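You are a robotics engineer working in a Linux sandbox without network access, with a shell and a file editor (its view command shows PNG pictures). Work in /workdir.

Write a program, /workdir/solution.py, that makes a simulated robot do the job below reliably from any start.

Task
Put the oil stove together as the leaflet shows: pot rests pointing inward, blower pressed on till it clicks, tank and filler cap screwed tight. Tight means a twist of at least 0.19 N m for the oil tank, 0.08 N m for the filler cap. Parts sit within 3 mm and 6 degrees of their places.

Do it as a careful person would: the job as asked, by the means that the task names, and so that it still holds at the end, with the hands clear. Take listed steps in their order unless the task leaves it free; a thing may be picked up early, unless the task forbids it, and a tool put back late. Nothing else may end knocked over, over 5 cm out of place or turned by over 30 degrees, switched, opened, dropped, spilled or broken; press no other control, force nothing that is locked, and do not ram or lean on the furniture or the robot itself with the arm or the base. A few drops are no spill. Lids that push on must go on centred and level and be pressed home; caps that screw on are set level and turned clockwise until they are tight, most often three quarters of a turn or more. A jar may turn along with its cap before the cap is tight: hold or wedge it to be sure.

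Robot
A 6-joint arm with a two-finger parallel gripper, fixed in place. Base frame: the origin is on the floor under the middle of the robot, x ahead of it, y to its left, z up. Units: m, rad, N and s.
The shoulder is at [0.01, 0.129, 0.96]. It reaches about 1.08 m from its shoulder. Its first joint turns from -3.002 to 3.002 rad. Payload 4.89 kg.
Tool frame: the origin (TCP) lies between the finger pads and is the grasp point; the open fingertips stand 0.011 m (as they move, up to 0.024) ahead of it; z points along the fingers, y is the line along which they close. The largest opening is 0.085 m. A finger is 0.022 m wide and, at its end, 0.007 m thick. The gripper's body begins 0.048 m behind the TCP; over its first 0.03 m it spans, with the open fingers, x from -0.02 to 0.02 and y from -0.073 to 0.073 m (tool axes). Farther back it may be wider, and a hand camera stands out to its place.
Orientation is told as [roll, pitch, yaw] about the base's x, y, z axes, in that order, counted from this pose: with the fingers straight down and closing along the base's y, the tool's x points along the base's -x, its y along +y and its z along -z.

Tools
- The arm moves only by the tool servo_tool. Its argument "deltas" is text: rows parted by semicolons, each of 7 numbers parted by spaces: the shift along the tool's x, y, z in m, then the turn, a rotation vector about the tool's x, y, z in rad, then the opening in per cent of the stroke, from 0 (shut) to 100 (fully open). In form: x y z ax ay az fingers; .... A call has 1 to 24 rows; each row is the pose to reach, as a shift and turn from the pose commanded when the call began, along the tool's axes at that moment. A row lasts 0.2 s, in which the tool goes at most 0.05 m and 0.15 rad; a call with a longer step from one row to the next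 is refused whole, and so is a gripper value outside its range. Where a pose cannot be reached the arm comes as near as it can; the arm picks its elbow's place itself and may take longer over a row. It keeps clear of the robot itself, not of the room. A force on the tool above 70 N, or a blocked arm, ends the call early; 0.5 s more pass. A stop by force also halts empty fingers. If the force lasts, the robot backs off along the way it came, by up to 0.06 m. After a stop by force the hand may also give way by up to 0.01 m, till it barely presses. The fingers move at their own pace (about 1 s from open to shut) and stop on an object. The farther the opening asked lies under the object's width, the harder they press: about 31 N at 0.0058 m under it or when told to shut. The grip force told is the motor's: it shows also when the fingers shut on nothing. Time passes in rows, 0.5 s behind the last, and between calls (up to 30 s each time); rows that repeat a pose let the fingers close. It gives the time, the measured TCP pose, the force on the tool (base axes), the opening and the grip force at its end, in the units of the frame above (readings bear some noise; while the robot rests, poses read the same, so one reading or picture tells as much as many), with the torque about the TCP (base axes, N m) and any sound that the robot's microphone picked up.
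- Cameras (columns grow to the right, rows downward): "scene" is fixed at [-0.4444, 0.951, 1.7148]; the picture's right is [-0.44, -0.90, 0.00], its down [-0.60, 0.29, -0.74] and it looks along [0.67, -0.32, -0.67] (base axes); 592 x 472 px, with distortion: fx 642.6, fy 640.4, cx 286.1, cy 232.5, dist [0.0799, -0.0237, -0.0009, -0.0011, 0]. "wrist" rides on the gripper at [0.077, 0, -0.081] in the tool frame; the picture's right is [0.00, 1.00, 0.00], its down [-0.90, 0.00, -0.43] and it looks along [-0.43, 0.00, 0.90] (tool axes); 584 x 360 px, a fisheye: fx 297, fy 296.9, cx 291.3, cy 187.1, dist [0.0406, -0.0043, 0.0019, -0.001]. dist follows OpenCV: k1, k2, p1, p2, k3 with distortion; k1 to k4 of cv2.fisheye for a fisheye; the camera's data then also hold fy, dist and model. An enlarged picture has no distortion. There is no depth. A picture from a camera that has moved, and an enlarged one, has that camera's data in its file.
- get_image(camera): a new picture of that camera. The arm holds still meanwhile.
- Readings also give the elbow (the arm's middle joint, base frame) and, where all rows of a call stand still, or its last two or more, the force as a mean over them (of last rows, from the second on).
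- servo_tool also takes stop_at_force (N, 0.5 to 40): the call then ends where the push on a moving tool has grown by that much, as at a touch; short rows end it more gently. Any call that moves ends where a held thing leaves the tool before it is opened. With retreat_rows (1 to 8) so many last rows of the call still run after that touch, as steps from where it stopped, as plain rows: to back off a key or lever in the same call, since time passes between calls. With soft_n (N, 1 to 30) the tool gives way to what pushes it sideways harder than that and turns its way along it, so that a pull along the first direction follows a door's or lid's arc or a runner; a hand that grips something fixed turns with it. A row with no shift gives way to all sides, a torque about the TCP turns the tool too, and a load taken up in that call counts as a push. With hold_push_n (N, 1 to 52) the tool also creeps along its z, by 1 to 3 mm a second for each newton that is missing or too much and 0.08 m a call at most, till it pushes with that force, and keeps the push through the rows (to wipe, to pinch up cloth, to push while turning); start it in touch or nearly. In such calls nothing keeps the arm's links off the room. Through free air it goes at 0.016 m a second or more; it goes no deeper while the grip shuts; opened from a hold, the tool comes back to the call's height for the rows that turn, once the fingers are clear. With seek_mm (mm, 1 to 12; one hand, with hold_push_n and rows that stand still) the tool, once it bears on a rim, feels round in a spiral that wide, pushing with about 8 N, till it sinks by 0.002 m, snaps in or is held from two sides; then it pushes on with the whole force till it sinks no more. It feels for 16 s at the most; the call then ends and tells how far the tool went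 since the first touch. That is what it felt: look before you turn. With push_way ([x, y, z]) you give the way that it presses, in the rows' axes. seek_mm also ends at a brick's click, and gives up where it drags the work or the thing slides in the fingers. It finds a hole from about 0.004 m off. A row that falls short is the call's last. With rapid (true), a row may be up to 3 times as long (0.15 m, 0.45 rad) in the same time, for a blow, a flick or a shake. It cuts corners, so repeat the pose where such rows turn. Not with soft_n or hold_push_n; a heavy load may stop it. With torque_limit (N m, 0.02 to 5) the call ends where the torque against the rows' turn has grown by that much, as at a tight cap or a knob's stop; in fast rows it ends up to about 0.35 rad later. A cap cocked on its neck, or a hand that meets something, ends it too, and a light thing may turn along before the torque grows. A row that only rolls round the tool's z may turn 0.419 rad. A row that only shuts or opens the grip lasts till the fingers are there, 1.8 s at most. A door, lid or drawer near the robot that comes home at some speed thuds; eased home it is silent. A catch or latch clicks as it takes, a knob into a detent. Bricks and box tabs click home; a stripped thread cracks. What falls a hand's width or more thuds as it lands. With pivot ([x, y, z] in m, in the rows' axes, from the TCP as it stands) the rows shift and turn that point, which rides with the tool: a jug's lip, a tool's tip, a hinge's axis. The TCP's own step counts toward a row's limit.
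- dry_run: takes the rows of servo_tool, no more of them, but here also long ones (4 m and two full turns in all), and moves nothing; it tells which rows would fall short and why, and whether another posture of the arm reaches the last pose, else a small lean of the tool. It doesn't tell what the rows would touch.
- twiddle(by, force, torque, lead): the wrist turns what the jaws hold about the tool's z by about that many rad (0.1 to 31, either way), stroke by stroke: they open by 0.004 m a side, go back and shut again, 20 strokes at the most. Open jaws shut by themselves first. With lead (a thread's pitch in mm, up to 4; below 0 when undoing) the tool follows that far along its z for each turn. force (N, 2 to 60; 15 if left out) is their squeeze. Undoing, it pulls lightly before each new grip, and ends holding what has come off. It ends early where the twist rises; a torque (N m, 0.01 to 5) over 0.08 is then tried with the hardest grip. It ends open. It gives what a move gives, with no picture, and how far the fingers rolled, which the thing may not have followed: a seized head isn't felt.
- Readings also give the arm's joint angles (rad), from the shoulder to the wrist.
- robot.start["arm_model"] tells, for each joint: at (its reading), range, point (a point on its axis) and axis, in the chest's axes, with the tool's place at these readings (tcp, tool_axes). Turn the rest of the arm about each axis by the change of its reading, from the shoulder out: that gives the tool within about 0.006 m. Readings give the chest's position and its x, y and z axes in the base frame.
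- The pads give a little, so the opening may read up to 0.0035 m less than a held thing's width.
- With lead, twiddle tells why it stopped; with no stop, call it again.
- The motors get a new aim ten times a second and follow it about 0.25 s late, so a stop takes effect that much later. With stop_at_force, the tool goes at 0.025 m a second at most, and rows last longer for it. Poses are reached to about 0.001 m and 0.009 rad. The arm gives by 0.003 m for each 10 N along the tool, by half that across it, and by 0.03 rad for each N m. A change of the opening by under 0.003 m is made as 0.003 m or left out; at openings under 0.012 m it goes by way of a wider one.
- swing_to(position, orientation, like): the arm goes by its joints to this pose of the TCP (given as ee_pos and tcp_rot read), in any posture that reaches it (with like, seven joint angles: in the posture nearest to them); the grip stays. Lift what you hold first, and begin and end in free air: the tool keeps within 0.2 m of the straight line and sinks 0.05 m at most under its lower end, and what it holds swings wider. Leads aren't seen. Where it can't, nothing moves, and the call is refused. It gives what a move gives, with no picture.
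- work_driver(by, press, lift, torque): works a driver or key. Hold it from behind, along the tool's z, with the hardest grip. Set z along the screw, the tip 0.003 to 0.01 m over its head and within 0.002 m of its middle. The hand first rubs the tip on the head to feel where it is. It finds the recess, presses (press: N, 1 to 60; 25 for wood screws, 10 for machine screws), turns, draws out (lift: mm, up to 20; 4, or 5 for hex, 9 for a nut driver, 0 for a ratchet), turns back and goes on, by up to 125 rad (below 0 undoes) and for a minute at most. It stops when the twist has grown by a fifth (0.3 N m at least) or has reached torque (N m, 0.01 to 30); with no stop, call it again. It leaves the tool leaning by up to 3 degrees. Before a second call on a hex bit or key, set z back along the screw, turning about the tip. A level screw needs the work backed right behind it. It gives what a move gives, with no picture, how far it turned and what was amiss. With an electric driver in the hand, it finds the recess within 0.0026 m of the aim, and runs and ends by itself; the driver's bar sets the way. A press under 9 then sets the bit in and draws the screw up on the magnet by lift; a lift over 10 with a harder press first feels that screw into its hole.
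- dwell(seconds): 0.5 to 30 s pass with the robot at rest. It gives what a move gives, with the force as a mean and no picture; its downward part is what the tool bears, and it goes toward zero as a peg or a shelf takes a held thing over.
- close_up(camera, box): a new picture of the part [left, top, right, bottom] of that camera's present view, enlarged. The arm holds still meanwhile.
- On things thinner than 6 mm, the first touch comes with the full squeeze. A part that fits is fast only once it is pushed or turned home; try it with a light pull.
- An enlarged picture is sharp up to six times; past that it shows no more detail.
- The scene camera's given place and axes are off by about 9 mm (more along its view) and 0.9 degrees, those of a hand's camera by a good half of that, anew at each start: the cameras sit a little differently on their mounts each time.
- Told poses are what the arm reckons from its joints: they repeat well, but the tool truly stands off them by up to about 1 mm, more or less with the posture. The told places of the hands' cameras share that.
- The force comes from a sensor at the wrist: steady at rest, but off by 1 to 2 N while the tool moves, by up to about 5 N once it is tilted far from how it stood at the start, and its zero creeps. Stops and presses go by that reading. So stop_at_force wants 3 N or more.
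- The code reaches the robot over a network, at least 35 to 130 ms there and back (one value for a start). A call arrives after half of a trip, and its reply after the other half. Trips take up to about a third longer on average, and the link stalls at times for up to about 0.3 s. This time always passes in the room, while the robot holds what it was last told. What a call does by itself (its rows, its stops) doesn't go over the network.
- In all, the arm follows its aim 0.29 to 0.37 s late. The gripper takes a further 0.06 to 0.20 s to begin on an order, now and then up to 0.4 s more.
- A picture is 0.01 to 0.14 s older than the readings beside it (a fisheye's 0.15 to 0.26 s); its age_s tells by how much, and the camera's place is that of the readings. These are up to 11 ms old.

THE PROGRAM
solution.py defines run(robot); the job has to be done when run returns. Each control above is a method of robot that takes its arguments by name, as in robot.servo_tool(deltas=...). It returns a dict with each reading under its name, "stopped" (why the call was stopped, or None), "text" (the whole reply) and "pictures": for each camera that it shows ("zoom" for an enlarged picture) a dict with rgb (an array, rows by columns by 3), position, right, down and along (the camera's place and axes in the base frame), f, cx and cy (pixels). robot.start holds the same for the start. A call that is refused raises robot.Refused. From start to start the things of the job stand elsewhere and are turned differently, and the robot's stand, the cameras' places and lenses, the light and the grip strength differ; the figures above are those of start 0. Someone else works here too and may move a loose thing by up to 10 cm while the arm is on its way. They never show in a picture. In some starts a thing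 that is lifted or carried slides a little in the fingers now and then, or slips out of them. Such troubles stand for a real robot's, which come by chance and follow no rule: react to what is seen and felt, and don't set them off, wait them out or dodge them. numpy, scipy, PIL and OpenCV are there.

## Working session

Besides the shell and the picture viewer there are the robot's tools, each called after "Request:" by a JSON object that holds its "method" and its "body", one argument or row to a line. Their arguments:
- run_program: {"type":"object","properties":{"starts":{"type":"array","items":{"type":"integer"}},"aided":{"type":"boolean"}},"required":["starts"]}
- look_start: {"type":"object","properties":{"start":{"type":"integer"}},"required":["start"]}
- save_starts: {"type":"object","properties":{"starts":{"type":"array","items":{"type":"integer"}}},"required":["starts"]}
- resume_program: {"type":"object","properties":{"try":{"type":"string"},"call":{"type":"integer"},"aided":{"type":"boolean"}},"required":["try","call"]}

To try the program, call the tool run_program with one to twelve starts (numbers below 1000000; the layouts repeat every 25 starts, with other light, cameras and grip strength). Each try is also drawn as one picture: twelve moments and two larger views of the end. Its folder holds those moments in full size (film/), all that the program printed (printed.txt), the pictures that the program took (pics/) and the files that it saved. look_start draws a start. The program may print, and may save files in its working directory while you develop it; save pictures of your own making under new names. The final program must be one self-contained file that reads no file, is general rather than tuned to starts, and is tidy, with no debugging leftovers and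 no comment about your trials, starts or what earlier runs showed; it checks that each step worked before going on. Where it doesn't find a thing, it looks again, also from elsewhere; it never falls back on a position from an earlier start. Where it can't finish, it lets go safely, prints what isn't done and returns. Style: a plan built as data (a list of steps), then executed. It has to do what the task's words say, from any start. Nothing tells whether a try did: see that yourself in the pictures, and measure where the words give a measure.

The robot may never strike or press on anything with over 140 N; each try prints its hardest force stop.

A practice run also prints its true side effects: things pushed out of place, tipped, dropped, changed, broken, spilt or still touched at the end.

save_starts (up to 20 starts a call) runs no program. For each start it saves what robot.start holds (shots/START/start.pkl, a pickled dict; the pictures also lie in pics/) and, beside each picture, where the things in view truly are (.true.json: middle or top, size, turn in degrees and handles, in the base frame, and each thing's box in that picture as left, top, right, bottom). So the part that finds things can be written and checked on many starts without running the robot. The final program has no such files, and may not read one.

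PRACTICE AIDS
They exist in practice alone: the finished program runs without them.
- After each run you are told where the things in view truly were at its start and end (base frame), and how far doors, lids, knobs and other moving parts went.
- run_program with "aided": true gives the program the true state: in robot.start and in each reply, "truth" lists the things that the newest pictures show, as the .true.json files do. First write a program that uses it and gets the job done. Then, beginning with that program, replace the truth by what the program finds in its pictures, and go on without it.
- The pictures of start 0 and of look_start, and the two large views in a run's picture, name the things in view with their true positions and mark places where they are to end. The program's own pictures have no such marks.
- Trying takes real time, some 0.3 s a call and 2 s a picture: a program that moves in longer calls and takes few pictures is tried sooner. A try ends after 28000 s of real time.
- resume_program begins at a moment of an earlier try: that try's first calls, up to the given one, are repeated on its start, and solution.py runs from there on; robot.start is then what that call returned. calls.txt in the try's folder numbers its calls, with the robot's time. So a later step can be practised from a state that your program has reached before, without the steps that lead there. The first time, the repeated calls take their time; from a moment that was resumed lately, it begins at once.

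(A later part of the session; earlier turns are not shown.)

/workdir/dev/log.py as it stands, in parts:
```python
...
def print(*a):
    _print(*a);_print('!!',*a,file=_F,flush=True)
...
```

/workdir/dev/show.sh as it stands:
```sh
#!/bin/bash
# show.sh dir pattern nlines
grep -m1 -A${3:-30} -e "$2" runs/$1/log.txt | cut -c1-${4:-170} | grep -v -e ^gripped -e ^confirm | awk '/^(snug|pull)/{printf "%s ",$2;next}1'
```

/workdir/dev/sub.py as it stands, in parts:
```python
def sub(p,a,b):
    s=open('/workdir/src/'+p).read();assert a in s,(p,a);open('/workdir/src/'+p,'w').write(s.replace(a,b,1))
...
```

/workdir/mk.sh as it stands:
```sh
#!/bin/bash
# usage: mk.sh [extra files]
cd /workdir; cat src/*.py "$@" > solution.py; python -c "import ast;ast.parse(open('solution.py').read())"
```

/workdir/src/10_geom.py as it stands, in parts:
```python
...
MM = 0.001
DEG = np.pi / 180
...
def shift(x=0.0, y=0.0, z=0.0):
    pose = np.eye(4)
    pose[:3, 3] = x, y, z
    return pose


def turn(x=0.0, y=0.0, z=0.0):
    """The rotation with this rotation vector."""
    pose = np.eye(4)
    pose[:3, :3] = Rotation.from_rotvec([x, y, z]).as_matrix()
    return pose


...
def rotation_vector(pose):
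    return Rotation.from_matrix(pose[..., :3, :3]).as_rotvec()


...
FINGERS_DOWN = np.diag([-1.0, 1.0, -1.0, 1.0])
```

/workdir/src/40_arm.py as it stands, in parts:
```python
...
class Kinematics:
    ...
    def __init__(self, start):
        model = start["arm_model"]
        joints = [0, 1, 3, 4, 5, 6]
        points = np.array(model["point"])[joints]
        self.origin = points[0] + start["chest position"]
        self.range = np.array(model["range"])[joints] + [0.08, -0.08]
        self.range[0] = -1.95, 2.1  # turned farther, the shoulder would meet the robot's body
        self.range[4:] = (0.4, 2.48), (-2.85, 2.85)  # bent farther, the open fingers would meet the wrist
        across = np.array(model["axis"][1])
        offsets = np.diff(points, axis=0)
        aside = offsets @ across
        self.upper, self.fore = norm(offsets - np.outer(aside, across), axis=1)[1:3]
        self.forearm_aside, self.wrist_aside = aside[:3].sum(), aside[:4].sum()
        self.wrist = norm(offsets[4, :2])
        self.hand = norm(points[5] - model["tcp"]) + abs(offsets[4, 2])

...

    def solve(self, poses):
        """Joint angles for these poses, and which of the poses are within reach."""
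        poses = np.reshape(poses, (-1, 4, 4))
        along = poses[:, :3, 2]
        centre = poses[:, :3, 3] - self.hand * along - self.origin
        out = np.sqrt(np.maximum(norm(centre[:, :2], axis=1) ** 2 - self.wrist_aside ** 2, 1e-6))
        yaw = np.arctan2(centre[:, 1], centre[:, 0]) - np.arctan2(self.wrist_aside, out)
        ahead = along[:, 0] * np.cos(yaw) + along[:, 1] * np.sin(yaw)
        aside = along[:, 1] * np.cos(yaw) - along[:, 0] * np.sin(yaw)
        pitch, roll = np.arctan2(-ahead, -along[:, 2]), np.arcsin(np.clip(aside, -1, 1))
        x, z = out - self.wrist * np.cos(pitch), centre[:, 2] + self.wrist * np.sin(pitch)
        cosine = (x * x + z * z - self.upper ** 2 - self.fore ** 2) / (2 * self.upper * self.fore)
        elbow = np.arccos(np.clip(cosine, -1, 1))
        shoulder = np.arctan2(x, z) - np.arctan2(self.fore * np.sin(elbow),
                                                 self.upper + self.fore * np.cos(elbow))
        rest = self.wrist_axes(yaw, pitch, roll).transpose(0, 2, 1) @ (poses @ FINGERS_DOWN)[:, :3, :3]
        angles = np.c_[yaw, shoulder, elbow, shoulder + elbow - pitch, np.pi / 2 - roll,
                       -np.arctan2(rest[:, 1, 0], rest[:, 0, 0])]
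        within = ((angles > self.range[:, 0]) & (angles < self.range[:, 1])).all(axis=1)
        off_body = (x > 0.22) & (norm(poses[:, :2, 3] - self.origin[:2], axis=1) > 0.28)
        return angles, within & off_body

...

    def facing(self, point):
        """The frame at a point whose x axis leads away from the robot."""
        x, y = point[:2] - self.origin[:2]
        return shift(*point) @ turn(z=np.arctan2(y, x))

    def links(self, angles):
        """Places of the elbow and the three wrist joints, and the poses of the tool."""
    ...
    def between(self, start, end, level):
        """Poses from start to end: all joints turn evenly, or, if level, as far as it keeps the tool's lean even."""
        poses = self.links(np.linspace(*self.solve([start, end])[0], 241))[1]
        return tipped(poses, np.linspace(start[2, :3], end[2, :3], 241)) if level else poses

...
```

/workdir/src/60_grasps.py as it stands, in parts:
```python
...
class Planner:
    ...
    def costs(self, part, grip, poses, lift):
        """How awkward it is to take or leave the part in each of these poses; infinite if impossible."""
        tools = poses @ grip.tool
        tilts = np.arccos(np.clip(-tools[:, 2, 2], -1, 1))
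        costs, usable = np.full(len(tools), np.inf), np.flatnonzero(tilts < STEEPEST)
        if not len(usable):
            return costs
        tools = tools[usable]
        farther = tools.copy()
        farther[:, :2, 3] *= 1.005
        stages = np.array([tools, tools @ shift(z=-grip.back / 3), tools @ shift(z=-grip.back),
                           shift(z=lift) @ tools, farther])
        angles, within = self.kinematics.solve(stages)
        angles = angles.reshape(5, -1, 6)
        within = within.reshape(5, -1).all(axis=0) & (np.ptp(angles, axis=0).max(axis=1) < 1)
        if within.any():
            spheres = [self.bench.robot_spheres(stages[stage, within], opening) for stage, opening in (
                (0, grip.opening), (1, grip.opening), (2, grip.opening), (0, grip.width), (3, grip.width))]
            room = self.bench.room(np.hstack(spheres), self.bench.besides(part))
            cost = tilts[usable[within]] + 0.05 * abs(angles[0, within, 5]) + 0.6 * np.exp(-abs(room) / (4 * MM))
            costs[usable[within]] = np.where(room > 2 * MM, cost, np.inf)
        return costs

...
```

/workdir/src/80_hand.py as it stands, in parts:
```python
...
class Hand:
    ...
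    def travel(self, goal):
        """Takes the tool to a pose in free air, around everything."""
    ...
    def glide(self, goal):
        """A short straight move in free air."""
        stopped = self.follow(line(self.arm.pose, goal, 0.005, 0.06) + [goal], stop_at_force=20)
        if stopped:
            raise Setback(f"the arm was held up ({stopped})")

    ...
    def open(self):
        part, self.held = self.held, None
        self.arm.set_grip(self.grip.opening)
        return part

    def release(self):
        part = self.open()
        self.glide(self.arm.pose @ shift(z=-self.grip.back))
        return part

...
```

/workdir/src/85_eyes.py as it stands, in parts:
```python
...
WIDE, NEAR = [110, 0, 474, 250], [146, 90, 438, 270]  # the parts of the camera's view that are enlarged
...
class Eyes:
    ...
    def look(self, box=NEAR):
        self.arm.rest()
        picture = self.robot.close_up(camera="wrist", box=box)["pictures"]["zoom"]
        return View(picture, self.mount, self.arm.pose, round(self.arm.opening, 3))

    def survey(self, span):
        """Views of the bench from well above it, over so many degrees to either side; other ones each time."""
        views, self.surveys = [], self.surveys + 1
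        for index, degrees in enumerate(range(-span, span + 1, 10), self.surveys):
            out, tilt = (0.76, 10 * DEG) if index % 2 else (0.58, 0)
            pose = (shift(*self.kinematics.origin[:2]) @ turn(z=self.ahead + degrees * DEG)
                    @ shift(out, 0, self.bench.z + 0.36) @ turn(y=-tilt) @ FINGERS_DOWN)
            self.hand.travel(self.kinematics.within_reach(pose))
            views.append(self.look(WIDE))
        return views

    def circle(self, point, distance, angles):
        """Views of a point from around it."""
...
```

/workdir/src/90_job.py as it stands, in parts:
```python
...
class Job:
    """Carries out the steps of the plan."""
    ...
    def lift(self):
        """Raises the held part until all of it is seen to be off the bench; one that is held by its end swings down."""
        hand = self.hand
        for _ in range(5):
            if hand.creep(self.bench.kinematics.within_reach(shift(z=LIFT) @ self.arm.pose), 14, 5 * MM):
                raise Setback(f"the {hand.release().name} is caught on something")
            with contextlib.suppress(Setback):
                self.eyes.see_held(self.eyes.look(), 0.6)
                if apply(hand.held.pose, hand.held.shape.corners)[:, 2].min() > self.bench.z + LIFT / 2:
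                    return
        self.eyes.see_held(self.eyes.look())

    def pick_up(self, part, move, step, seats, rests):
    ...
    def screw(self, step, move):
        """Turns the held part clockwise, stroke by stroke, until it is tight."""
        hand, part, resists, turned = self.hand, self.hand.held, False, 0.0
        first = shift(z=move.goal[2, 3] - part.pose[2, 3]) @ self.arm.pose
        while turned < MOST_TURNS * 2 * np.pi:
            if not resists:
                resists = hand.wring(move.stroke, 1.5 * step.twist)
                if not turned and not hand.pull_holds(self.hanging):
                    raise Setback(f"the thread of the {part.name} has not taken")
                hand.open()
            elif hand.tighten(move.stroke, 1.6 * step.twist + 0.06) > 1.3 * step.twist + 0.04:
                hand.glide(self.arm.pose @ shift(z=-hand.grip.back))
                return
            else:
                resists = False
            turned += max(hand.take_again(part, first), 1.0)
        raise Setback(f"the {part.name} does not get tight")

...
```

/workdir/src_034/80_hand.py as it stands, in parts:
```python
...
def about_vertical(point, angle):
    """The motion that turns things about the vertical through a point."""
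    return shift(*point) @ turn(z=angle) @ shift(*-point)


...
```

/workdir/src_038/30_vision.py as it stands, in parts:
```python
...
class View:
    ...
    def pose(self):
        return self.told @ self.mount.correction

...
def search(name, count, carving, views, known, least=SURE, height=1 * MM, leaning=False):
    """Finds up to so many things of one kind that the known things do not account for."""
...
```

Request:
{"method": "run_program", "body": {
  "starts": [102,103,104,105,106,107,108,109]
}}

```text
start 102: the program ran to its end; ended at 941 s after 461 calls; force stops 0; side effects: none; picture: runs/041_start102/film.png
truly, at the start (base frame, m): stove base middle [0.513, 0.554, 0.791], turned 53.0 degrees; air riser middle [0.177, 0.609, 0.775], turned -15.0 degrees; brass burner head middle [0.385, 0.688, 0.753], turned 32.0 degrees; flame sleeve middle [0.433, 0.807, 0.794], turned 171.0 degrees; pot rest middle [0.77, 0.527, 0.795], turned -74.0 degrees; pot rest middle [0.547, 0.258, 0.795], turned -82.0 degrees; pot rest middle [0.634, 0.378, 0.795], turned 39.0 degrees; pot rest middle [0.883, 0.43, 0.795], turned -49.0 degrees; battery blower middle [0.255, 0.692, 0.767], turned -62.0 degrees; oil tank middle [0.27, 0.916, 0.768], turned 74.0 degrees; filler cap middle [0.56, 0.343, 0.747], turned -20.0 degrees
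truly, at the end (base frame, m): stove base middle [0.513, 0.554, 0.791], turned 53.0 degrees; air riser middle [0.514, 0.554, 0.807], turned -44.0 degrees; brass burner head middle [0.514, 0.555, 0.842], turned 13.0 degrees; flame sleeve middle [0.513, 0.554, 0.826], turned 155.0 degrees; pot rest middle [0.476, 0.505, 0.852], turned -127.0 degrees; pot rest middle [0.464, 0.592, 0.852], turned 142.0 degrees; pot rest middle [0.563, 0.516, 0.852], turned -37.0 degrees; pot rest middle [0.552, 0.604, 0.852], turned 53.0 degrees; battery blower middle [0.413, 0.423, 0.813], turned -142.0 degrees; oil tank middle [0.614, 0.685, 0.882], turned 84.0 degrees; filler cap middle [0.614, 0.685, 0.926], turned -11.0 degrees
oil tank screwed onto the valve: a pose is out of reach
The stove is put together.

start 103: the program ran to its end; ended at 782 s after 388 calls; force stops 0; side effects: none; picture: runs/041_start103/film.png
truly, at the start (base frame, m): stove base middle [0.598, 0.469, 0.791], turned -44.0 degrees; air riser middle [0.398, 0.592, 0.775], turned 0.0 degrees; brass burner head middle [0.324, 0.718, 0.753], turned 23.0 degrees; flame sleeve middle [0.42, 0.855, 0.794], turned 147.0 degrees; pot rest middle [0.738, 0.256, 0.795], turned 133.0 degrees; pot rest middle [0.852, 0.134, 0.795], turned 158.0 degrees; pot rest middle [0.637, 0.206, 0.795], turned -52.0 degrees; pot rest middle [0.955, 0.276, 0.795], turned -138.0 degrees; battery blower middle [0.331, 0.499, 0.767], turned 124.0 degrees; oil tank middle [0.225, 0.677, 0.768], turned -141.0 degrees; filler cap middle [0.864, 0.401, 0.747], turned -146.0 degrees
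truly, at the end (base frame, m): stove base middle [0.598, 0.469, 0.791], turned -44.0 degrees; air riser middle [0.598, 0.469, 0.807], turned -23.0 degrees; brass burner head middle [0.597, 0.469, 0.842], turned -3.0 degrees; flame sleeve middle [0.598, 0.469, 0.826], turned 75.0 degrees; pot rest middle [0.553, 0.513, 0.852], turned 135.0 degrees; pot rest middle [0.642, 0.514, 0.852], turned 46.0 degrees; pot rest middle [0.643, 0.426, 0.852], turned -45.0 degrees; pot rest middle [0.555, 0.425, 0.852], turned -135.0 degrees; battery blower middle [0.48, 0.585, 0.813], turned -150.0 degrees; oil tank middle [0.716, 0.354, 0.882], turned -15.0 degrees; filler cap middle [0.716, 0.354, 0.926], turned -162.0 degrees
The stove is put together.

start 104: the program ran to its end; ended at 809 s after 391 calls; force stops 0; side effects: none; picture: runs/041_start104/film.png
truly, at the start (base frame, m): stove base middle [0.581, 0.467, 0.791], turned -44.0 degrees; air riser middle [0.378, 0.891, 0.775], turned -38.0 degrees; brass burner head middle [0.34, 0.652, 0.753], turned -131.0 degrees; flame sleeve middle [0.169, 0.707, 0.794], turned 67.0 degrees; pot rest middle [0.771, 0.339, 0.795], turned 53.0 degrees; pot rest middle [0.712, 0.61, 0.795], turned -53.0 degrees; pot rest middle [0.935, 0.39, 0.795], turned -112.0 degrees; pot rest middle [0.555, 0.248, 0.795], turned 56.0 degrees; battery blower middle [0.408, 0.758, 0.767], turned 128.0 degrees; oil tank middle [0.297, 0.508, 0.768], turned -58.0 degrees; filler cap middle [0.854, 0.191, 0.747], turned 35.0 degrees
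truly, at the end (base frame, m): stove base middle [0.581, 0.467, 0.791], turned -44.0 degrees; air riser middle [0.581, 0.467, 0.807], turned -66.0 degrees; brass burner head middle [0.581, 0.467, 0.842], turned -164.0 degrees; flame sleeve middle [0.581, 0.468, 0.826], turned 31.0 degrees; pot rest middle [0.626, 0.424, 0.852], turned -44.0 degrees; pot rest middle [0.624, 0.512, 0.852], turned 46.0 degrees; pot rest middle [0.538, 0.423, 0.852], turned -134.0 degrees; pot rest middle [0.536, 0.51, 0.852], turned 136.0 degrees; battery blower middle [0.462, 0.582, 0.813], turned -134.0 degrees; oil tank middle [0.699, 0.352, 0.882], turned -12.0 degrees; filler cap middle [0.699, 0.352, 0.926], turned 27.0 degrees
The stove is put together.

start 105: the program ran to its end; ended at 832 s after 413 calls; force stops 0; side effects: none; picture: runs/041_start105/film.png
truly, at the start (base frame, m): stove base middle [0.615, -0.1, 0.791], turned -90.0 degrees; air riser middle [0.646, 0.15, 0.775], turned -110.0 degrees; brass burner head middle [0.854, 0.292, 0.753], turned -76.0 degrees; flame sleeve middle [0.834, 0.097, 0.794], turned 23.0 degrees; pot rest middle [0.841, -0.38, 0.795], turned 143.0 degrees; pot rest middle [0.529, -0.38, 0.795], turned 146.0 degrees; pot rest middle [0.787, -0.184, 0.795], turned 1.0 degrees; pot rest middle [0.801, -0.576, 0.795], turned -55.0 degrees; battery blower middle [0.799, -0.06, 0.767], turned -17.0 degrees; oil tank middle [0.628, 0.271, 0.768], turned -109.0 degrees; filler cap middle [0.68, -0.362, 0.747], turned -10.0 degrees
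truly, at the end (base frame, m): stove base middle [0.615, -0.1, 0.791], turned -90.0 degrees; air riser middle [0.615, -0.1, 0.807], turned -138.0 degrees; brass burner head middle [0.615, -0.1, 0.842], turned -118.0 degrees; flame sleeve middle [0.615, -0.1, 0.826], turned 5.0 degrees; pot rest middle [0.553, -0.1, 0.852], turned -180.0 degrees; pot rest middle [0.615, -0.038, 0.852], turned 90.0 degrees; pot rest middle [0.615, -0.162, 0.852], turned -90.0 degrees; pot rest middle [0.677, -0.099, 0.852], turned 0.0 degrees; battery blower middle [0.614, 0.065, 0.813], turned 151.0 degrees; oil tank middle [0.616, -0.265, 0.882], turned -100.0 degrees; filler cap middle [0.616, -0.265, 0.926], turned -51.0 degrees
oil tank screwed onto the valve: the tank slipped out of the fingers
The stove is put together.

start 106: the program ran to its end; ended at 833 s after 407 calls; force stops 0; side effects: none; picture: runs/041_start106/film.png
truly, at the start (base frame, m): stove base middle [0.557, 0.491, 0.791], turned -47.0 degrees; air riser middle [0.507, 0.3, 0.775], turned 130.0 degrees; brass burner head middle [0.337, 0.898, 0.753], turned -123.0 degrees; flame sleeve middle [0.424, 0.8, 0.794], turned 3.0 degrees; pot rest middle [0.67, 0.143, 0.795], turned 16.0 degrees; pot rest middle [0.797, 0.367, 0.795], turned 103.0 degrees; pot rest middle [0.664, 0.628, 0.795], turned -49.0 degrees; pot rest middle [0.924, 0.217, 0.795], turned 7.0 degrees; battery blower middle [0.559, 0.746, 0.767], turned -72.0 degrees; oil tank middle [0.246, 0.671, 0.768], turned 121.0 degrees; filler cap middle [0.333, 0.484, 0.747], turned -152.0 degrees
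truly, at the end (base frame, m): stove base middle [0.556, 0.491, 0.791], turned -47.0 degrees; air riser middle [0.557, 0.491, 0.807], turned 136.0 degrees; brass burner head middle [0.556, 0.491, 0.842], turned -155.0 degrees; flame sleeve middle [0.556, 0.491, 0.826], turned -84.0 degrees; pot rest middle [0.515, 0.536, 0.852], turned 133.0 degrees; pot rest middle [0.599, 0.445, 0.852], turned -47.0 degrees; pot rest middle [0.511, 0.448, 0.852], turned -137.0 degrees; pot rest middle [0.602, 0.533, 0.852], turned 43.0 degrees; battery blower middle [0.444, 0.612, 0.813], turned -122.0 degrees; oil tank middle [0.669, 0.37, 0.882], turned -5.0 degrees; filler cap middle [0.669, 0.37, 0.926], turned 165.0 degrees
flame sleeve into the bowl: the sleeve slipped out of the fingers
The stove is put together.

start 107: the program ran to its end; ended at 48 s after 37 calls; force stops 0; side effects: none; picture: runs/041_start107/film.png
truly, at the start (base frame, m): stove base middle [0.391, -0.681, 0.791], turned 179.0 degrees; air riser middle [0.832, -0.496, 0.775], turned 126.0 degrees; brass burner head middle [0.74, -0.493, 0.753], turned -178.0 degrees; flame sleeve middle [0.671, -0.731, 0.794], turned -13.0 degrees; pot rest middle [0.121, -0.821, 0.795], turned 145.0 degrees; pot rest middle [0.213, -0.845, 0.795], turned 148.0 degrees; pot rest middle [0.02, -0.818, 0.795], turned -20.0 degrees; pot rest middle [0.057, -0.508, 0.795], turned 3.0 degrees; battery blower middle [0.473, -0.49, 0.767], turned -121.0 degrees; oil tank middle [0.71, -0.622, 0.768], turned 10.0 degrees; filler cap middle [0.201, -0.489, 0.747], turned -82.0 degrees
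truly, at the end (base frame, m): stove base middle [0.391, -0.681, 0.791], turned 179.0 degrees; air riser middle [0.832, -0.496, 0.775], turned 126.0 degrees; brass burner head middle [0.74, -0.493, 0.753], turned -178.0 degrees; flame sleeve middle [0.671, -0.731, 0.794], turned -13.0 degrees; pot rest middle [0.121, -0.821, 0.795], turned 145.0 degrees; pot rest middle [0.213, -0.845, 0.795], turned 148.0 degrees; pot rest middle [0.02, -0.818, 0.795], turned -20.0 degrees; pot rest middle [0.057, -0.508, 0.795], turned 3.0 degrees; battery blower middle [0.473, -0.49, 0.767], turned -121.0 degrees; oil tank middle [0.71, -0.622, 0.768], turned 10.0 degrees; filler cap middle [0.201, -0.489, 0.747], turned -82.0 degrees
first look: the arm was held up on its way (out of reach)
first look: the arm was held up on its way (out of reach)
first look: the arm was held up on its way (out of reach)
first look: the arm was held up on its way (out of reach)
first look: the arm was held up on its way (out of reach)
first look: the arm was held up on its way (out of reach)
first look: the arm was held up on its way (out of reach)
first look: the arm was held up on its way (out of reach)
Not done: air riser onto the peg; burner head into the riser; flame sleeve into the bowl; pot rest 1 into a socket, fin inward; pot rest 2 into a socket, fin inward; pot rest 3 into a socket, fin inward; pot rest 4 into a socket, fin inward; blower pressed onto the spigot; oil tank screwed onto the valve; filler cap screwed onto the tank

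start 108: the program ran to its end; ended at 1026 s after 522 calls; force stops 0; side effects: none; picture: runs/041_start108/film.png
truly, at the start (base frame, m): stove base middle [0.541, 0.604, 0.791], turned -122.0 degrees; air riser middle [0.17, 0.876, 0.775], turned -62.0 degrees; brass burner head middle [0.237, 0.657, 0.753], turned 123.0 degrees; flame sleeve middle [0.434, 0.818, 0.794], turned -57.0 degrees; pot rest middle [0.655, 0.251, 0.795], turned 15.0 degrees; pot rest middle [0.739, 0.46, 0.795], turned -138.0 degrees; pot rest middle [0.618, 0.374, 0.795], turned -53.0 degrees; pot rest middle [0.866, 0.231, 0.795], turned 11.0 degrees; battery blower middle [0.284, 0.75, 0.767], turned -20.0 degrees; oil tank middle [0.357, 0.958, 0.768], turned -167.0 degrees; filler cap middle [0.852, 0.504, 0.747], turned 61.0 degrees; pot rest block middle [0.783, 0.345, 0.758], turned 45.0 degrees
truly, at the end (base frame, m): stove base middle [0.541, 0.604, 0.791], turned -122.0 degrees; air riser middle [0.541, 0.604, 0.807], turned -101.0 degrees; brass burner head middle [0.542, 0.604, 0.842], turned 106.0 degrees; flame sleeve middle [0.542, 0.605, 0.826], turned -82.0 degrees; pot rest middle [0.594, 0.571, 0.852], turned -31.0 degrees; pot rest middle [0.508, 0.551, 0.852], turned -122.0 degrees; pot rest middle [0.489, 0.637, 0.852], turned 148.0 degrees; pot rest middle [0.574, 0.657, 0.852], turned 58.0 degrees; battery blower middle [0.628, 0.744, 0.813], turned -147.0 degrees; oil tank middle [0.454, 0.464, 0.882], turned 8.0 degrees; filler cap middle [0.454, 0.464, 0.926], turned 57.0 degrees
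pot rest 1 into a socket, fin inward: the arm was held up (out of reach)
pot rest 3 into a socket, fin inward: the pot rest slipped out of the fingers
The stove is put together.

start 109: the program ran to its end; ended at 789 s after 387 calls; force stops 0; side effects: none; picture: runs/041_start109/film.png
truly, at the start (base frame, m): stove base middle [0.595, 0.397, 0.791], turned -45.0 degrees; air riser middle [0.396, 0.61, 0.775], turned -5.0 degrees; brass burner head middle [0.503, 0.252, 0.753], turned 67.0 degrees; flame sleeve middle [0.498, 0.674, 0.794], turned -50.0 degrees; pot rest middle [0.77, -0.014, 0.795], turned 114.0 degrees; pot rest middle [0.895, 0.109, 0.795], turned 126.0 degrees; pot rest middle [0.603, 0.154, 0.795], turned -25.0 degrees; pot rest middle [0.775, 0.455, 0.795], turned -174.0 degrees; battery blower middle [0.338, 0.695, 0.767], turned 137.0 degrees; oil tank middle [0.171, 0.654, 0.768], turned -67.0 degrees; filler cap middle [0.735, 0.207, 0.747], turned 84.0 degrees
truly, at the end (base frame, m): stove base middle [0.596, 0.398, 0.791], turned -45.0 degrees; air riser middle [0.596, 0.397, 0.807], turned -30.0 degrees; brass burner head middle [0.595, 0.397, 0.842], turned 73.0 degrees; flame sleeve middle [0.595, 0.398, 0.826], turned -79.0 degrees; pot rest middle [0.64, 0.442, 0.852], turned 45.0 degrees; pot rest middle [0.552, 0.353, 0.852], turned -135.0 degrees; pot rest middle [0.64, 0.354, 0.852], turned -45.0 degrees; pot rest middle [0.552, 0.441, 0.852], turned 135.0 degrees; battery blower middle [0.479, 0.514, 0.813], turned -165.0 degrees; oil tank middle [0.713, 0.281, 0.882], turned -15.0 degrees; filler cap middle [0.713, 0.281, 0.926], turned 83.0 degrees
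The stove is put together.
```

```bash
cd /workdir; head -14 runs/041_start107/trace.txt | cut -c1-420; echo; grep -B3 -A1 "out of reach" runs/041_start108/trace.txt | cut -c1-380; echo; dev/show.sh 041_start108 '== pot rest 1' 12 170;  dev/show.sh 041_start102 '== oil tank' 22 170
```

```text
: 4.8 travel survey 20  <-77.5 -747.2 1100.9 mm 133.0 110.9 -11.7 deg> err [-0.129 0.182 0.9] 0.0deg [0.7 0.1 -0.3] [-0.03 0.1 -0.02] 0.0852 
: 7.1 travel survey 6  <-63.2 -723.0 1103.5 mm 133.4 112.3 -10.0 deg> err [-74.3 -145 3.5] 9.8deg [0.5 -0.8 -0.7] [0.1 0.05 -0.02] 0.0852 out of reach, approached as far as the arm can: row 1 (row 1: the arm would meet the robot's body; short by 0.011 m and 0.017 rad)
: 8.1 withdraw persist 2  <-63.1 -723.2 1104.0 mm 133.4 112.3 -9.9 deg> err [-0.713 -4.55 -29.2] 0.1deg [0.3 -0.4 -0.4] [0.03 0.04 -0.02] 0.0852 out of reach, approached as far as the arm can: row 1 (row 1: the arm would meet the robot's body; short by 0.014 m and 0.0 rad)
: 9.1 withdraw persist 6  <-63.2 -723.2 1104.0 mm 133.4 112.3 -9.9 deg> err [-0.1 -1.11e-13 -80] 0.0deg [0.3 -0.2 -0.2] [0 0.03 -0.01] 0.0852 out of reach, approached as far as the arm can: row 1 (row 1: the arm would meet the robot's body; short by 0.013 m and 0.0 rad)
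: 10.1 travel survey 5  <-63.2 -723.2 1104.0 mm 133.4 112.3 -9.9 deg> err [-44.4 -149 4] 8.7deg [0.2 -0.4 -0.3] [0.03 0.02 -0.02] 0.0852 out of reach, approached as far as the arm can: row 1 (row 1: the arm would meet the robot's body; short by 0.039 m and 0.035 rad)
: 11.1 withdraw persist 3  <-63.2 -723.2 1104.0 mm 133.4 112.3 -9.9 deg> err [-0.808 -4.32 -29.7] 0.0deg [0.3 -0.3 -0.4] [0.02 0.03 -0.02] 0.0852 out of reach, approached as far as the arm can: row 1 (row 1: the arm would meet the robot's body; short by 0.01 m and 0.0 rad)
: 12.1 withdraw persist 6  <-63.2 -723.2 1104.0 mm 133.4 112.3 -9.9 deg> err [1.39e-14 0 -80] 0.0deg [0.2 -0.4 -0.5] [0.03 0.02 -0.02] 0.0852 out of reach, approached as far as the arm can: row 1 (row 1: the arm would meet the robot's body; short by 0.013 m and 0.0 rad)
: 13.4 travel survey 2  <-76.7 -747.4 1099.4 mm 132.9 110.8 -11.4 deg> err [0.671 -0.018 -0.6] 0.3deg [0.3 0 0] [0 0.04 -0.01] 0.0852 
: 15.8 travel survey 7  <-71.6 -733.5 1102.6 mm 132.9 112.1 -11.1 deg> err [-52.8 -159 2.6] 9.5deg [0.7 0.5 -0.1] [-0.08 0.08 -0.02] 0.0852 out of reach, approached as far as the arm can: row 2 (row 2: the arm would meet the robot's body; short by 0.021 m and 0.017 rad)
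: 16.8 withdraw persist 2  <-71.5 -733.5 1102.5 mm 133.0 111.9 -11.0 deg> err [-0.863 -4.74 -29.7] 0.1deg [0.6 0.6 0] [-0.09 0.07 -0.02] 0.0852 out of reach, approached as far as the arm can: row 1 (row 1: the arm would meet the robot's body; short by 0.014 m and 0.0 rad)
: 19.0 withdraw persist 6  <-71.4 -732.9 1183.3 mm 133.0 112.0 -11.1 deg> err [0.1 0.6 0.8] 0.1deg [0.4 0 -0.3] [-0.02 0.05 -0.04] 0.0852 
: 20.1 travel survey 8  <-69.9 -726.7 1183.6 mm 132.9 111.9 -10.2 deg> err [-51.1 -152 83.6] 9.2deg [0.4 -0.5 -0.1] [0.04 0.04 -0.02] 0.0852 out of reach, approached as far as the arm can: row 1 (row 1: the arm would meet the robot's body; short by 0.027 m and 0.035 rad)
: 21.5 withdraw persist 3  <-66.5 -722.1 1213.1 mm 132.9 111.9 -10.2 deg> err [0.495 0.352 -0.131] 0.2deg [0.4 0.4 -0.6] [-0.08 0.04 -0.02] 0.0852 
: 23.5 withdraw persist 6  <-66.3 -722.6 1293.1 mm 132.9 111.9 -10.2 deg> err [0.2 -0.5 -2.22e-13] 0.0deg [0 0 -0.5] [-0.01 0 -0.02] 0.0852 

: 274.9 glide home_in 2 {'stop_at_force': 20} <588.4 682.2 950.8 mm 84.5 -152.5 4.3 deg> err [-0.508 -0.498 -0.216] 0.2deg [0.5 0.3 -1.6] [-0.01 0.06 0] 0.0248 
: 281.3 creep insert 25 {'stop_at_force': 6} <589.3 683.7 917.8 mm 84.3 -152.2 4.8 deg> err [0.392 1 3.58] 0.4deg [0.3 0.2 4.6] [-0.08 0.04 0.01] 0.0248 
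: 283.5 open release 1  <589.3 683.8 917.8 mm 84.3 -152.1 4.9 deg> err [0 0.1 0] 0.1deg [0.36 0.36 0.7] [-0.06 0.1 -0.01] 0.0403 
: 285.4 glide release 10 {'stop_at_force': 20} <589.7 684.5 936.2 mm 84.3 -152.2 4.8 deg> err [-2.19 -3.28 -21.3] 0.1deg [0.9 0.6 0.2] [-0.04 0.12 -0.01] 0.0403 out of reach, approached as far as the arm can: row 6 (row 6: joint 3 at its end (1 is at the shoulder); short by 0.005 m and 0.0 rad)
: 286.7 withdraw let_go 3  <582.6 675.3 965.9 mm 84.3 -152.1 4.9 deg> err [0.168 -0.271 -0.0948] 0.1deg [0.5 0.2 -0.2] [-0.01 0.07 -0.01] 0.0403 

== pot rest 1 into a socket, fin inward : 233.0
move True <886.4 235.9 738.8 mm -0.1 -0.0 -169.3 deg> <0.0 0.0 93.6 mm 180.0 -0.0 0.0 deg> <585.0 675.7 795.3 mm -0.0 -0.1 -121.5 deg>
loose 0.8184 1 <-0.3 0.1 -0.7 mm -0.0 0.0 0.1 deg> #26
held [0.417 0.526 0.931 0.934] <4.0 -0.3 26.0 mm 0.2 -5.0 -0.0 deg> #27
held [0.927 0.926 0.928 0.927] <-0.2 -0.4 -0.1 mm 0.1 -0.0 -0.1 deg> #28
replanned True <-7.1 -0.5 118.9 mm 179.5 -0.1 7.7 deg> <585.0 675.7 795.3 mm -0.0 -0.1 -121.5 deg>
held [0.739 0.853 0.877 0.878] <0.1 -0.2 4.0 mm -0.1 -1.4 -0.2 deg> #29
carrier [0.819 0.823 0.822] 166 <0.1 -0.1 -0.1 mm -0.0 0.0 -0.0 deg> #30
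held [0.882 0.87 0.866 0.864] <0.2 0.2 -0.2 mm 0.1 0.0 0.0 deg> #31
carrier [0.858 0.827 0.826] 163 <0.1 0.1 -0.1 mm -0.0 -0.0 0.0 deg> #32
inserted <-0.5 0.1 -0.4 mm 0.1 -0.3 -0.2 deg> [0.3 0.2 4.6]
== oil tank screwed onto the valve : 485.8
move False <256.9 870.9 767.7 mm -57.0 76.4 57.0 deg> <-11.3 0.0 44.0 mm 0.0 80.0 0.0 deg> <226.6 776.8 767.5 mm 71.7 75.4 -88.7 deg>
loose 0.8859 1 <0.4 0.1 0.2 mm 0.0 0.1 0.0 deg> #66
held [0.952 0.953 0.953 0.953] <0.3 0.3 0.1 mm 0.0 0.4 0.1 deg> #67
held [0.951 0.951 0.95 0.95] <0.1 -0.1 -0.0 mm 0.0 0.1 0.1 deg> #68
put down -0.0004154 [-0.6 0.6 -2.3]
loose 0.9788 1 <3.7 -10.8 0.2 mm -0.3 -0.0 0.0 deg> #69
move False <215.4 779.0 766.7 mm 60.6 -74.5 60.5 deg> <10.8 0.0 34.2 mm -0.0 -120.0 -0.0 deg> <196.8 731.0 739.5 mm 0.0 0.0 150.0 deg>
loose 0.9202 1 <0.2 0.5 -0.1 mm -0.0 -0.1 0.0 deg> #70
held [0.921 0.92 0.921 0.92] <0.4 0.1 -0.2 mm -0.1 -0.3 -0.2 deg> #71
!! oil tank screwed onto the valve: a pose is out of reach
held [0.921 0.92 0.919 0.919] <0.2 -0.2 0.2 mm 0.0 -0.1 0.0 deg> #72
put down 0.0003348 [-0.1 1.5 -2.2]
missing [] #73
move False <215.4 779.0 766.7 mm 83.0 51.1 -66.9 deg> <-7.4 0.0 54.8 mm 0.0 140.0 0.0 deg> <196.8 731.0 739.5 mm 0.0 0.0 75.0 deg>
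loose 0.8914 1 <-0.1 0.4 0.3 mm -0.2 0.1 -0.0 deg> #74
```

```bash
cd /workdir; cat > dev/x_body.py <<'EOF'

import re
def run(robot):
    job=Job(robot);JOB[0]=job;K=job.bench.kinematics;out=[]
    for sign in (-1,1):
      a=K.solve(job.arm.pose)[0][0];a=np.array([sign*.9,.2,1.7,1.9,np.pi/2,0]);p=K.links(a[None])[1][0]
      job.hand.travel(p)
      for r,z,tilt in itertools.product((.38,.46,.55,.65,.75,.85,.95),(.77,.9,1.1,1.25),(0,45,-30)):
        p=shift(*K.origin[:2])@shift(r,0,z)@turn(y=-tilt*DEG)@FINGERS_DOWN
        a,w=K.solve(p)
        if not w[0]: continue
        ys=sign*np.r_[.9,np.linspace(1.1,2.42,23)];A=np.tile(a,(24,1));A[:,0]=ys
        st=inv(job.arm.pose)@K.links(A)[1]
        try: t=robot.dry_run(deltas='; '.join(' '.join('%.5f'%v for v in r) for r in np.c_[st[:,:3,3],rotation_vector(st),np.full(24,100)]))['text']
        except robot.Refused as e: t='REFUSED '+str(e)
        out.append((sign,r,z,tilt,a[0],ys,t))
    pickle.dump(out,open('body.pkl','wb'));print(out[0][-1][:600]);print(out[20][-1][:600])
EOF
./mk.sh dev/log.py dev/x_body.py
```

```text
(no output)
```

Request:
{"method": "run_program", "body": {
  "starts": [7],
  "aided": true
}}

```text
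start 7: the program ran to its end; ended at 18 s after 119 calls; force stops 0; side effects: none; picture: runs/042_start7/film.png
truly, at the start (base frame, m): stove base middle [0.391, -0.681, 0.791], turned 179.0 degrees; air riser middle [0.831, -0.496, 0.775], turned 126.0 degrees; brass burner head middle [0.74, -0.494, 0.753], turned -178.0 degrees; flame sleeve middle [0.671, -0.732, 0.794], turned -13.0 degrees; pot rest middle [0.121, -0.821, 0.795], turned 145.0 degrees; pot rest middle [0.212, -0.845, 0.795], turned 148.0 degrees; pot rest middle [0.02, -0.818, 0.795], turned -20.0 degrees; pot rest middle [0.057, -0.508, 0.795], turned 3.0 degrees; battery blower middle [0.473, -0.49, 0.767], turned -121.0 degrees; oil tank middle [0.71, -0.622, 0.768], turned 10.0 degrees; filler cap middle [0.201, -0.489, 0.747], turned -82.0 degrees; pot rest block middle [0.061, -0.638, 0.758], turned -75.0 degrees
truly, at the end (base frame, m): stove base middle [0.391, -0.681, 0.791], turned 179.0 degrees; air riser middle [0.831, -0.496, 0.775], turned 126.0 degrees; brass burner head middle [0.74, -0.494, 0.753], turned -178.0 degrees; flame sleeve middle [0.671, -0.732, 0.794], turned -13.0 degrees; pot rest middle [0.121, -0.821, 0.795], turned 145.0 degrees; pot rest middle [0.212, -0.845, 0.795], turned 148.0 degrees; pot rest middle [0.02, -0.818, 0.795], turned -20.0 degrees; pot rest middle [0.057, -0.508, 0.795], turned 3.0 degrees; battery blower middle [0.473, -0.49, 0.767], turned -121.0 degrees; oil tank middle [0.71, -0.622, 0.768], turned 10.0 degrees; filler cap middle [0.201, -0.489, 0.747], turned -82.0 degrees
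would fall short: row 15, 16, 17, 18, 19, 20, 21, 22, 23, 24 (row 15: the arm would meet the robot's body; short by 0.006 m and 0.017 rad; no clear posture reaches the last pose from here)
would fall short: row 16, 17, 18, 19, 20, 21, 22, 23, 24 (row 16: the arm would meet the robot's body; short by 0.015 m and 0.035 rad; no clear posture reaches the last pose from here)
```

```bash
cd /workdir; cat > /tmp/b.py <<'EOF'
import pickle,re,numpy as np
o=pickle.load(open('/workdir/runs/042_start7/body.pkl','rb'))
for sign in (-1,1):
  rows=[]
  for s,r,z,t,a,ys,txt in o:
    if s!=sign: continue
    m=re.search(r'short: row (\d+).*?\(row \d+: ([^;]*); short by [\d.]+ m and ([\d.]+)',txt)
    rows.append((round(a[1],2),round(a[2],2),r,z,t,round(ys[int(m.group(1))-1]-sign*float(m.group(3)),2) if m else None,'' if m and 'body' in m.group(2) else txt[:60]))
  rows.sort();print(sign)
  print('; '.join('%.2f/%.2f:%s%s'%(r[0],r[1],r[5],r[6] and '*'+r[6][:30]) for r in rows))
EOF
python /tmp/b.py
```

```text
-1
-0.33/1.95:-1.84; -0.28/1.53:-1.42; -0.26/1.88:-1.84; -0.16/2.20:-1.86; -0.13/2.36:-1.84; -0.12/1.79:-1.96; -0.09/1.38:-1.72; -0.01/1.66:-1.99; 0.01/1.63:-1.99; 0.06/1.19:-1.87; 0.07/2.16:-2.01; 0.09/1.96:-1.99; 0.10/1.57:-1.99; 0.14/1.15:-2.01; 0.17/2.00:-1.99; 0.21/1.41:-2.0; 0.24/1.39:-1.95; 0.24/2.50:-1.86; 0.27/0.94:-1.94; 0.27/1.92:-1.93; 0.31/2.43:-1.9; 0.32/1.67:-1.89; 0.34/1.77:-1.89; 0.35/1.27:-1.89; 0.37/2.28:-1.9; 0.41/0.78:-1.9; 0.41/2.12:-1.89; 0.43/1.10:-1.92; 0.46/2.15:-1.9; 0.48/1.61:-1.92; 0.50/1.03:-1.93; 0.51/2.02:-1.92; 0.53/1.48:-1.95; 0.54/1.88:-1.95; 0.55/1.34:-1.95; 0.57/0.50:-1.95; 0.62/0.85:-1.98; 0.62/1.85:-1.98; 0.67/1.70:-2.01; 0.70/1.25:-2.02; 0.70/1.58:-2.02; 0.75/0.59:-2.05; 0.77/1.08:-2.08; 0.77/2.41:-2.01; 0.78/1.51:-2.12; 0.80/2.13:-2.2; 0.81/0.90:-2.11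; 0.85/0.43:-2.19; 0.85/1.34:-2.22; 0.89/1.83:None*every row is in reach; 0.90/1.19:None*every row is in reach; 0.97/0.74:None*every row is in reach; 0.99/1.10:None*every row is in reach; 1.01/1.49:None*every row is in reach; 1.08/0.87:None*every row is in reach; 1.12/0.42:None*every row is in reach; 1.18/0.63:None*every row is in reach; 1.18/1.08:None*every row is in reach
1
-0.33/1.95:0.86; -0.28/1.53:0.92; -0.26/1.88:1.26; -0.16/2.20:1.59; -0.13/2.36:1.66; -0.12/1.79:1.71; -0.09/1.38:1.78; -0.01/1.66:1.98; 0.01/1.63:2.01; 0.06/1.19:2.13; 0.07/2.16:2.13; 0.09/1.96:2.14; 0.10/1.57:2.14; 0.14/1.15:2.16; 0.17/2.00:2.16; 0.21/1.41:2.19; 0.24/1.39:2.19; 0.24/2.50:2.19; 0.27/0.94:2.2; 0.27/1.92:2.2; 0.31/2.43:2.2; 0.32/1.67:2.2; 0.34/1.77:2.19; 0.35/1.27:2.19; 0.37/2.28:2.19; 0.41/0.78:2.19; 0.41/2.12:2.19; 0.43/1.10:2.19; 0.46/2.15:2.19; 0.48/1.61:2.19; 0.50/1.03:2.19; 0.51/2.02:2.19; 0.53/1.48:2.19; 0.54/1.88:2.19; 0.55/1.34:2.17; 0.57/0.50:2.19; 0.62/0.85:2.17; 0.62/1.85:2.17; 0.67/1.70:2.18; 0.70/1.25:2.18; 0.70/1.58:2.18; 0.75/0.59:2.16; 0.77/1.08:2.16; 0.77/2.41:2.16; 0.78/1.51:2.16; 0.80/2.13:2.16; 0.81/0.90:2.16; 0.85/0.43:2.16; 0.85/1.34:2.16; 0.89/1.83:2.16; 0.90/1.19:2.16; 0.97/0.74:2.16; 0.99/1.10:2.16; 1.01/1.49:2.16; 1.08/0.87:2.14; 1.12/0.42:2.14; 1.18/0.63:2.14; 1.18/1.08:2.14
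```

```bash
cd /workdir; cat > /tmp/p9.py <<'EOF'
from sub import *
sub('40_arm.py','''        self.range[0] = -1.95, 2.1  # turned farther, the shoulder would meet the robot's body
''','')
sub('40_arm.py','''    def solve(self, poses):
        """Joint angles for these poses, and which of the poses are within reach."""''','''    def solve(self, poses, margin=0.0):
        """Joint angles for these poses, and which of the poses are within reach, with this angle to spare."""''')
between('40_arm.py','        within = ((angles >','    def facing(','''        within = ((angles > self.range[:, 0] + margin) & (angles < self.range[:, 1] - margin)).all(axis=1)
        # Turned far to a side, the upper arm would meet the robot's body; the sooner, the more it leans back.
        within &= yaw > np.interp(shoulder, [-0.4, 0, 1.2], [-1.2, -1.81, -2.0]) + margin
        within &= yaw < np.interp(shoulder, [-0.4, 0.05], [0.4, 2.1]) - margin
        return angles, within & (x > 0.22) & (norm(poses[:, :2, 3] - self.origin[:2], axis=1) > 0.28)

    def within_reach(self, pose):
        """The nearest pose at the same height that the arm reaches."""
        if self.solve(pose)[1][0]:
            return pose
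        outward = self.facing(pose[:3, 3])[:3, 0]
        turns = np.array([about_vertical(self.origin, angle) for angle in np.arange(-20, 21) * 0.03])
        shifts = np.array([shift(*outward * distance) for distance in np.arange(-75, 40) * 4 * MM])
        poses = np.reshape(turns[:, None] @ shifts @ pose, (-1, 4, 4))
        return poses[np.argmin(norm(poses[:, :3, 3] - pose[:3, 3], axis=1) - self.solve(poses)[1])]

''')
sub('60_grasps.py','self.kinematics.solve(stages)','self.kinematics.solve(stages, 0.03)')
sub('80_hand.py','self.glide(self.arm.pose @ shift(z=-self.grip.back))\n        return part','''self.back_off()
        return part''')
sub('80_hand.py','    def release(self):','''    def back_off(self):
        """Draws the open fingers back until they are clear of the part that they held."""
        self.glide(self.bench.kinematics.within_reach(self.arm.pose @ shift(z=-self.grip.back)))

    def release(self):''')
sub('90_job.py','hand.glide(self.arm.pose @ shift(z=-hand.grip.back))','hand.back_off()')
sub('85_eyes.py','''            self.hand.travel(self.kinematics.within_reach(pose))
            views.append(self.look(WIDE))
        return views

    def circle''','''            with contextlib.suppress(Setback):
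                self.hand.travel(self.kinematics.within_reach(pose))
            views.append(self.look(WIDE))
        return views

    def circle''')
EOF
PYTHONPATH=dev python /tmp/p9.py; ./mk.sh dev/log.py; (for r in "0 1 2 3 4 5 6 7 8 9 10 11" "12 13 14 15 16 17 18 19 20 21 22 23 24"; do OMP_NUM_THREADS=1 python tp.py $r > "/tmp/tp_${r%% *}.txt" 2>&1 & done; wait); cat /tmp/tp_0.txt /tmp/tp_12.txt | sed 's/[a-z][a-z]0>0| //g'
```

```text
0 True sl30>30| bl40>50, T36 ta33>60, T41 ta0>0(315)| ca0>0(315)| 1577 419 0 42s
1 True po40>40, sl30>30| po10>10| bl0>0, bl52>40| T59 ta50>40, T64 ta0>0(315)| ca0>0(315)| 1803 553 0 41s
2 True po30>30| bl60>30| T55 ta0>30, T70 ta40>50, T42 ta0>0(315)| ca10>10(165)| 1615 486 0 35s
3 True po10>10| bl50>40| T55 ta60>30(270)| T61 ca0>0(300)| 1398 383 0 24s
4 True ri10>10| po10>10| bl42>50| T49 ta60>30(285)| T91 ca0>0(300)| 1425 437 0 21s
5 True po20>20| bl33>60| T43 ta61>30(285)| T83 ca0>0(315)| 1395 401 0 23s
6 True he10>10| po10>10| bl33>60| T64 ta61>30(119)| T59 ca0>0(315)| 1414 440 0 32s
7 True ri10>10| sl10>10| bl33>60| T43 ta41>60, T31 ta0>0(315)| ca0>0(315)| 1562 444 0 27s
8 True bl30>60, T42 bl10>10| ta61>30(285)| T59 ca10>10(315)| 1484 412 0 19s
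9 True bl50>40| T59 ta60>30(300)| T93 ca10>10(315)| 1422 405 0 23s
10 True bl33>60| T58 ta60>30(300)| T103 ca0>0(300)| 1509 492 0 21s
11 True po50>50| bl50>40| T58 ta40>50, T65 ta0>0(315)| ca0>0(315)| 1549 472 0 25s
12 True ta41>33, bl41>60| T36 ta61>30(285)| T51 ca0>0(315)| 1501 443 0 37s
13 True sl30>30| bl15>0, bl52>40| T59 ta40>50, T46 ta0>0(315)| ca0>0(315)| 1579 447 0 38s
14 True ri10>10| bl60>30| T49 ta50>40, T56 ta0>0(300)| ca0>0(300)| 1510 427 0 31s
15 True ri20>20| sl10>10| po40>40, bl50>40| T70 ta40>50, T46 ta0>0(300)| ca0>0(300)| 1604 448 0 26s
16 True po40>40, bl60>30| T38 ta61>30(119)| T85 ca0>0(315)| 1475 447 0 25s
17 True ri10>10| po60>30| T59 bl50>40| T74 ta60>30(300)| T85 ca0>0(300)| 1494 486 0 21s
18 True bl33>60| T50 ta61>30(135)| T68 ca20>20(105)| 1289 417 0 26s
19 True po30>30| bl60>30| T60 ta33>60, T44 ta10>10(165)| ca10>10(135)| 1381 391 0 30s
20 True bl40>50| T49 ta60>30(239)| T49 ca0>0(315)| 1421 407 0 19s
21 True he20>20| po20>20| bl33>60| T37 ta40>50, T40 ta0>0(315)| ca0>0(315)| 1454 404 0 26s
22 True ri10>10| sl30>30| po10>10| bl52>40| T59 ta40>50, T50 ta0>0(315)| ca0>0(315)| 1553 473 0 21s
23 True po30>30| bl40>50| T76 ta50>40, T50 ta0>0(315)| ca0>0(315)| 1592 497 0 23s
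24 True bl61>30| T42 ta60>30(195)| T43 ca0>0(315)| 1314 346 0 22s
```

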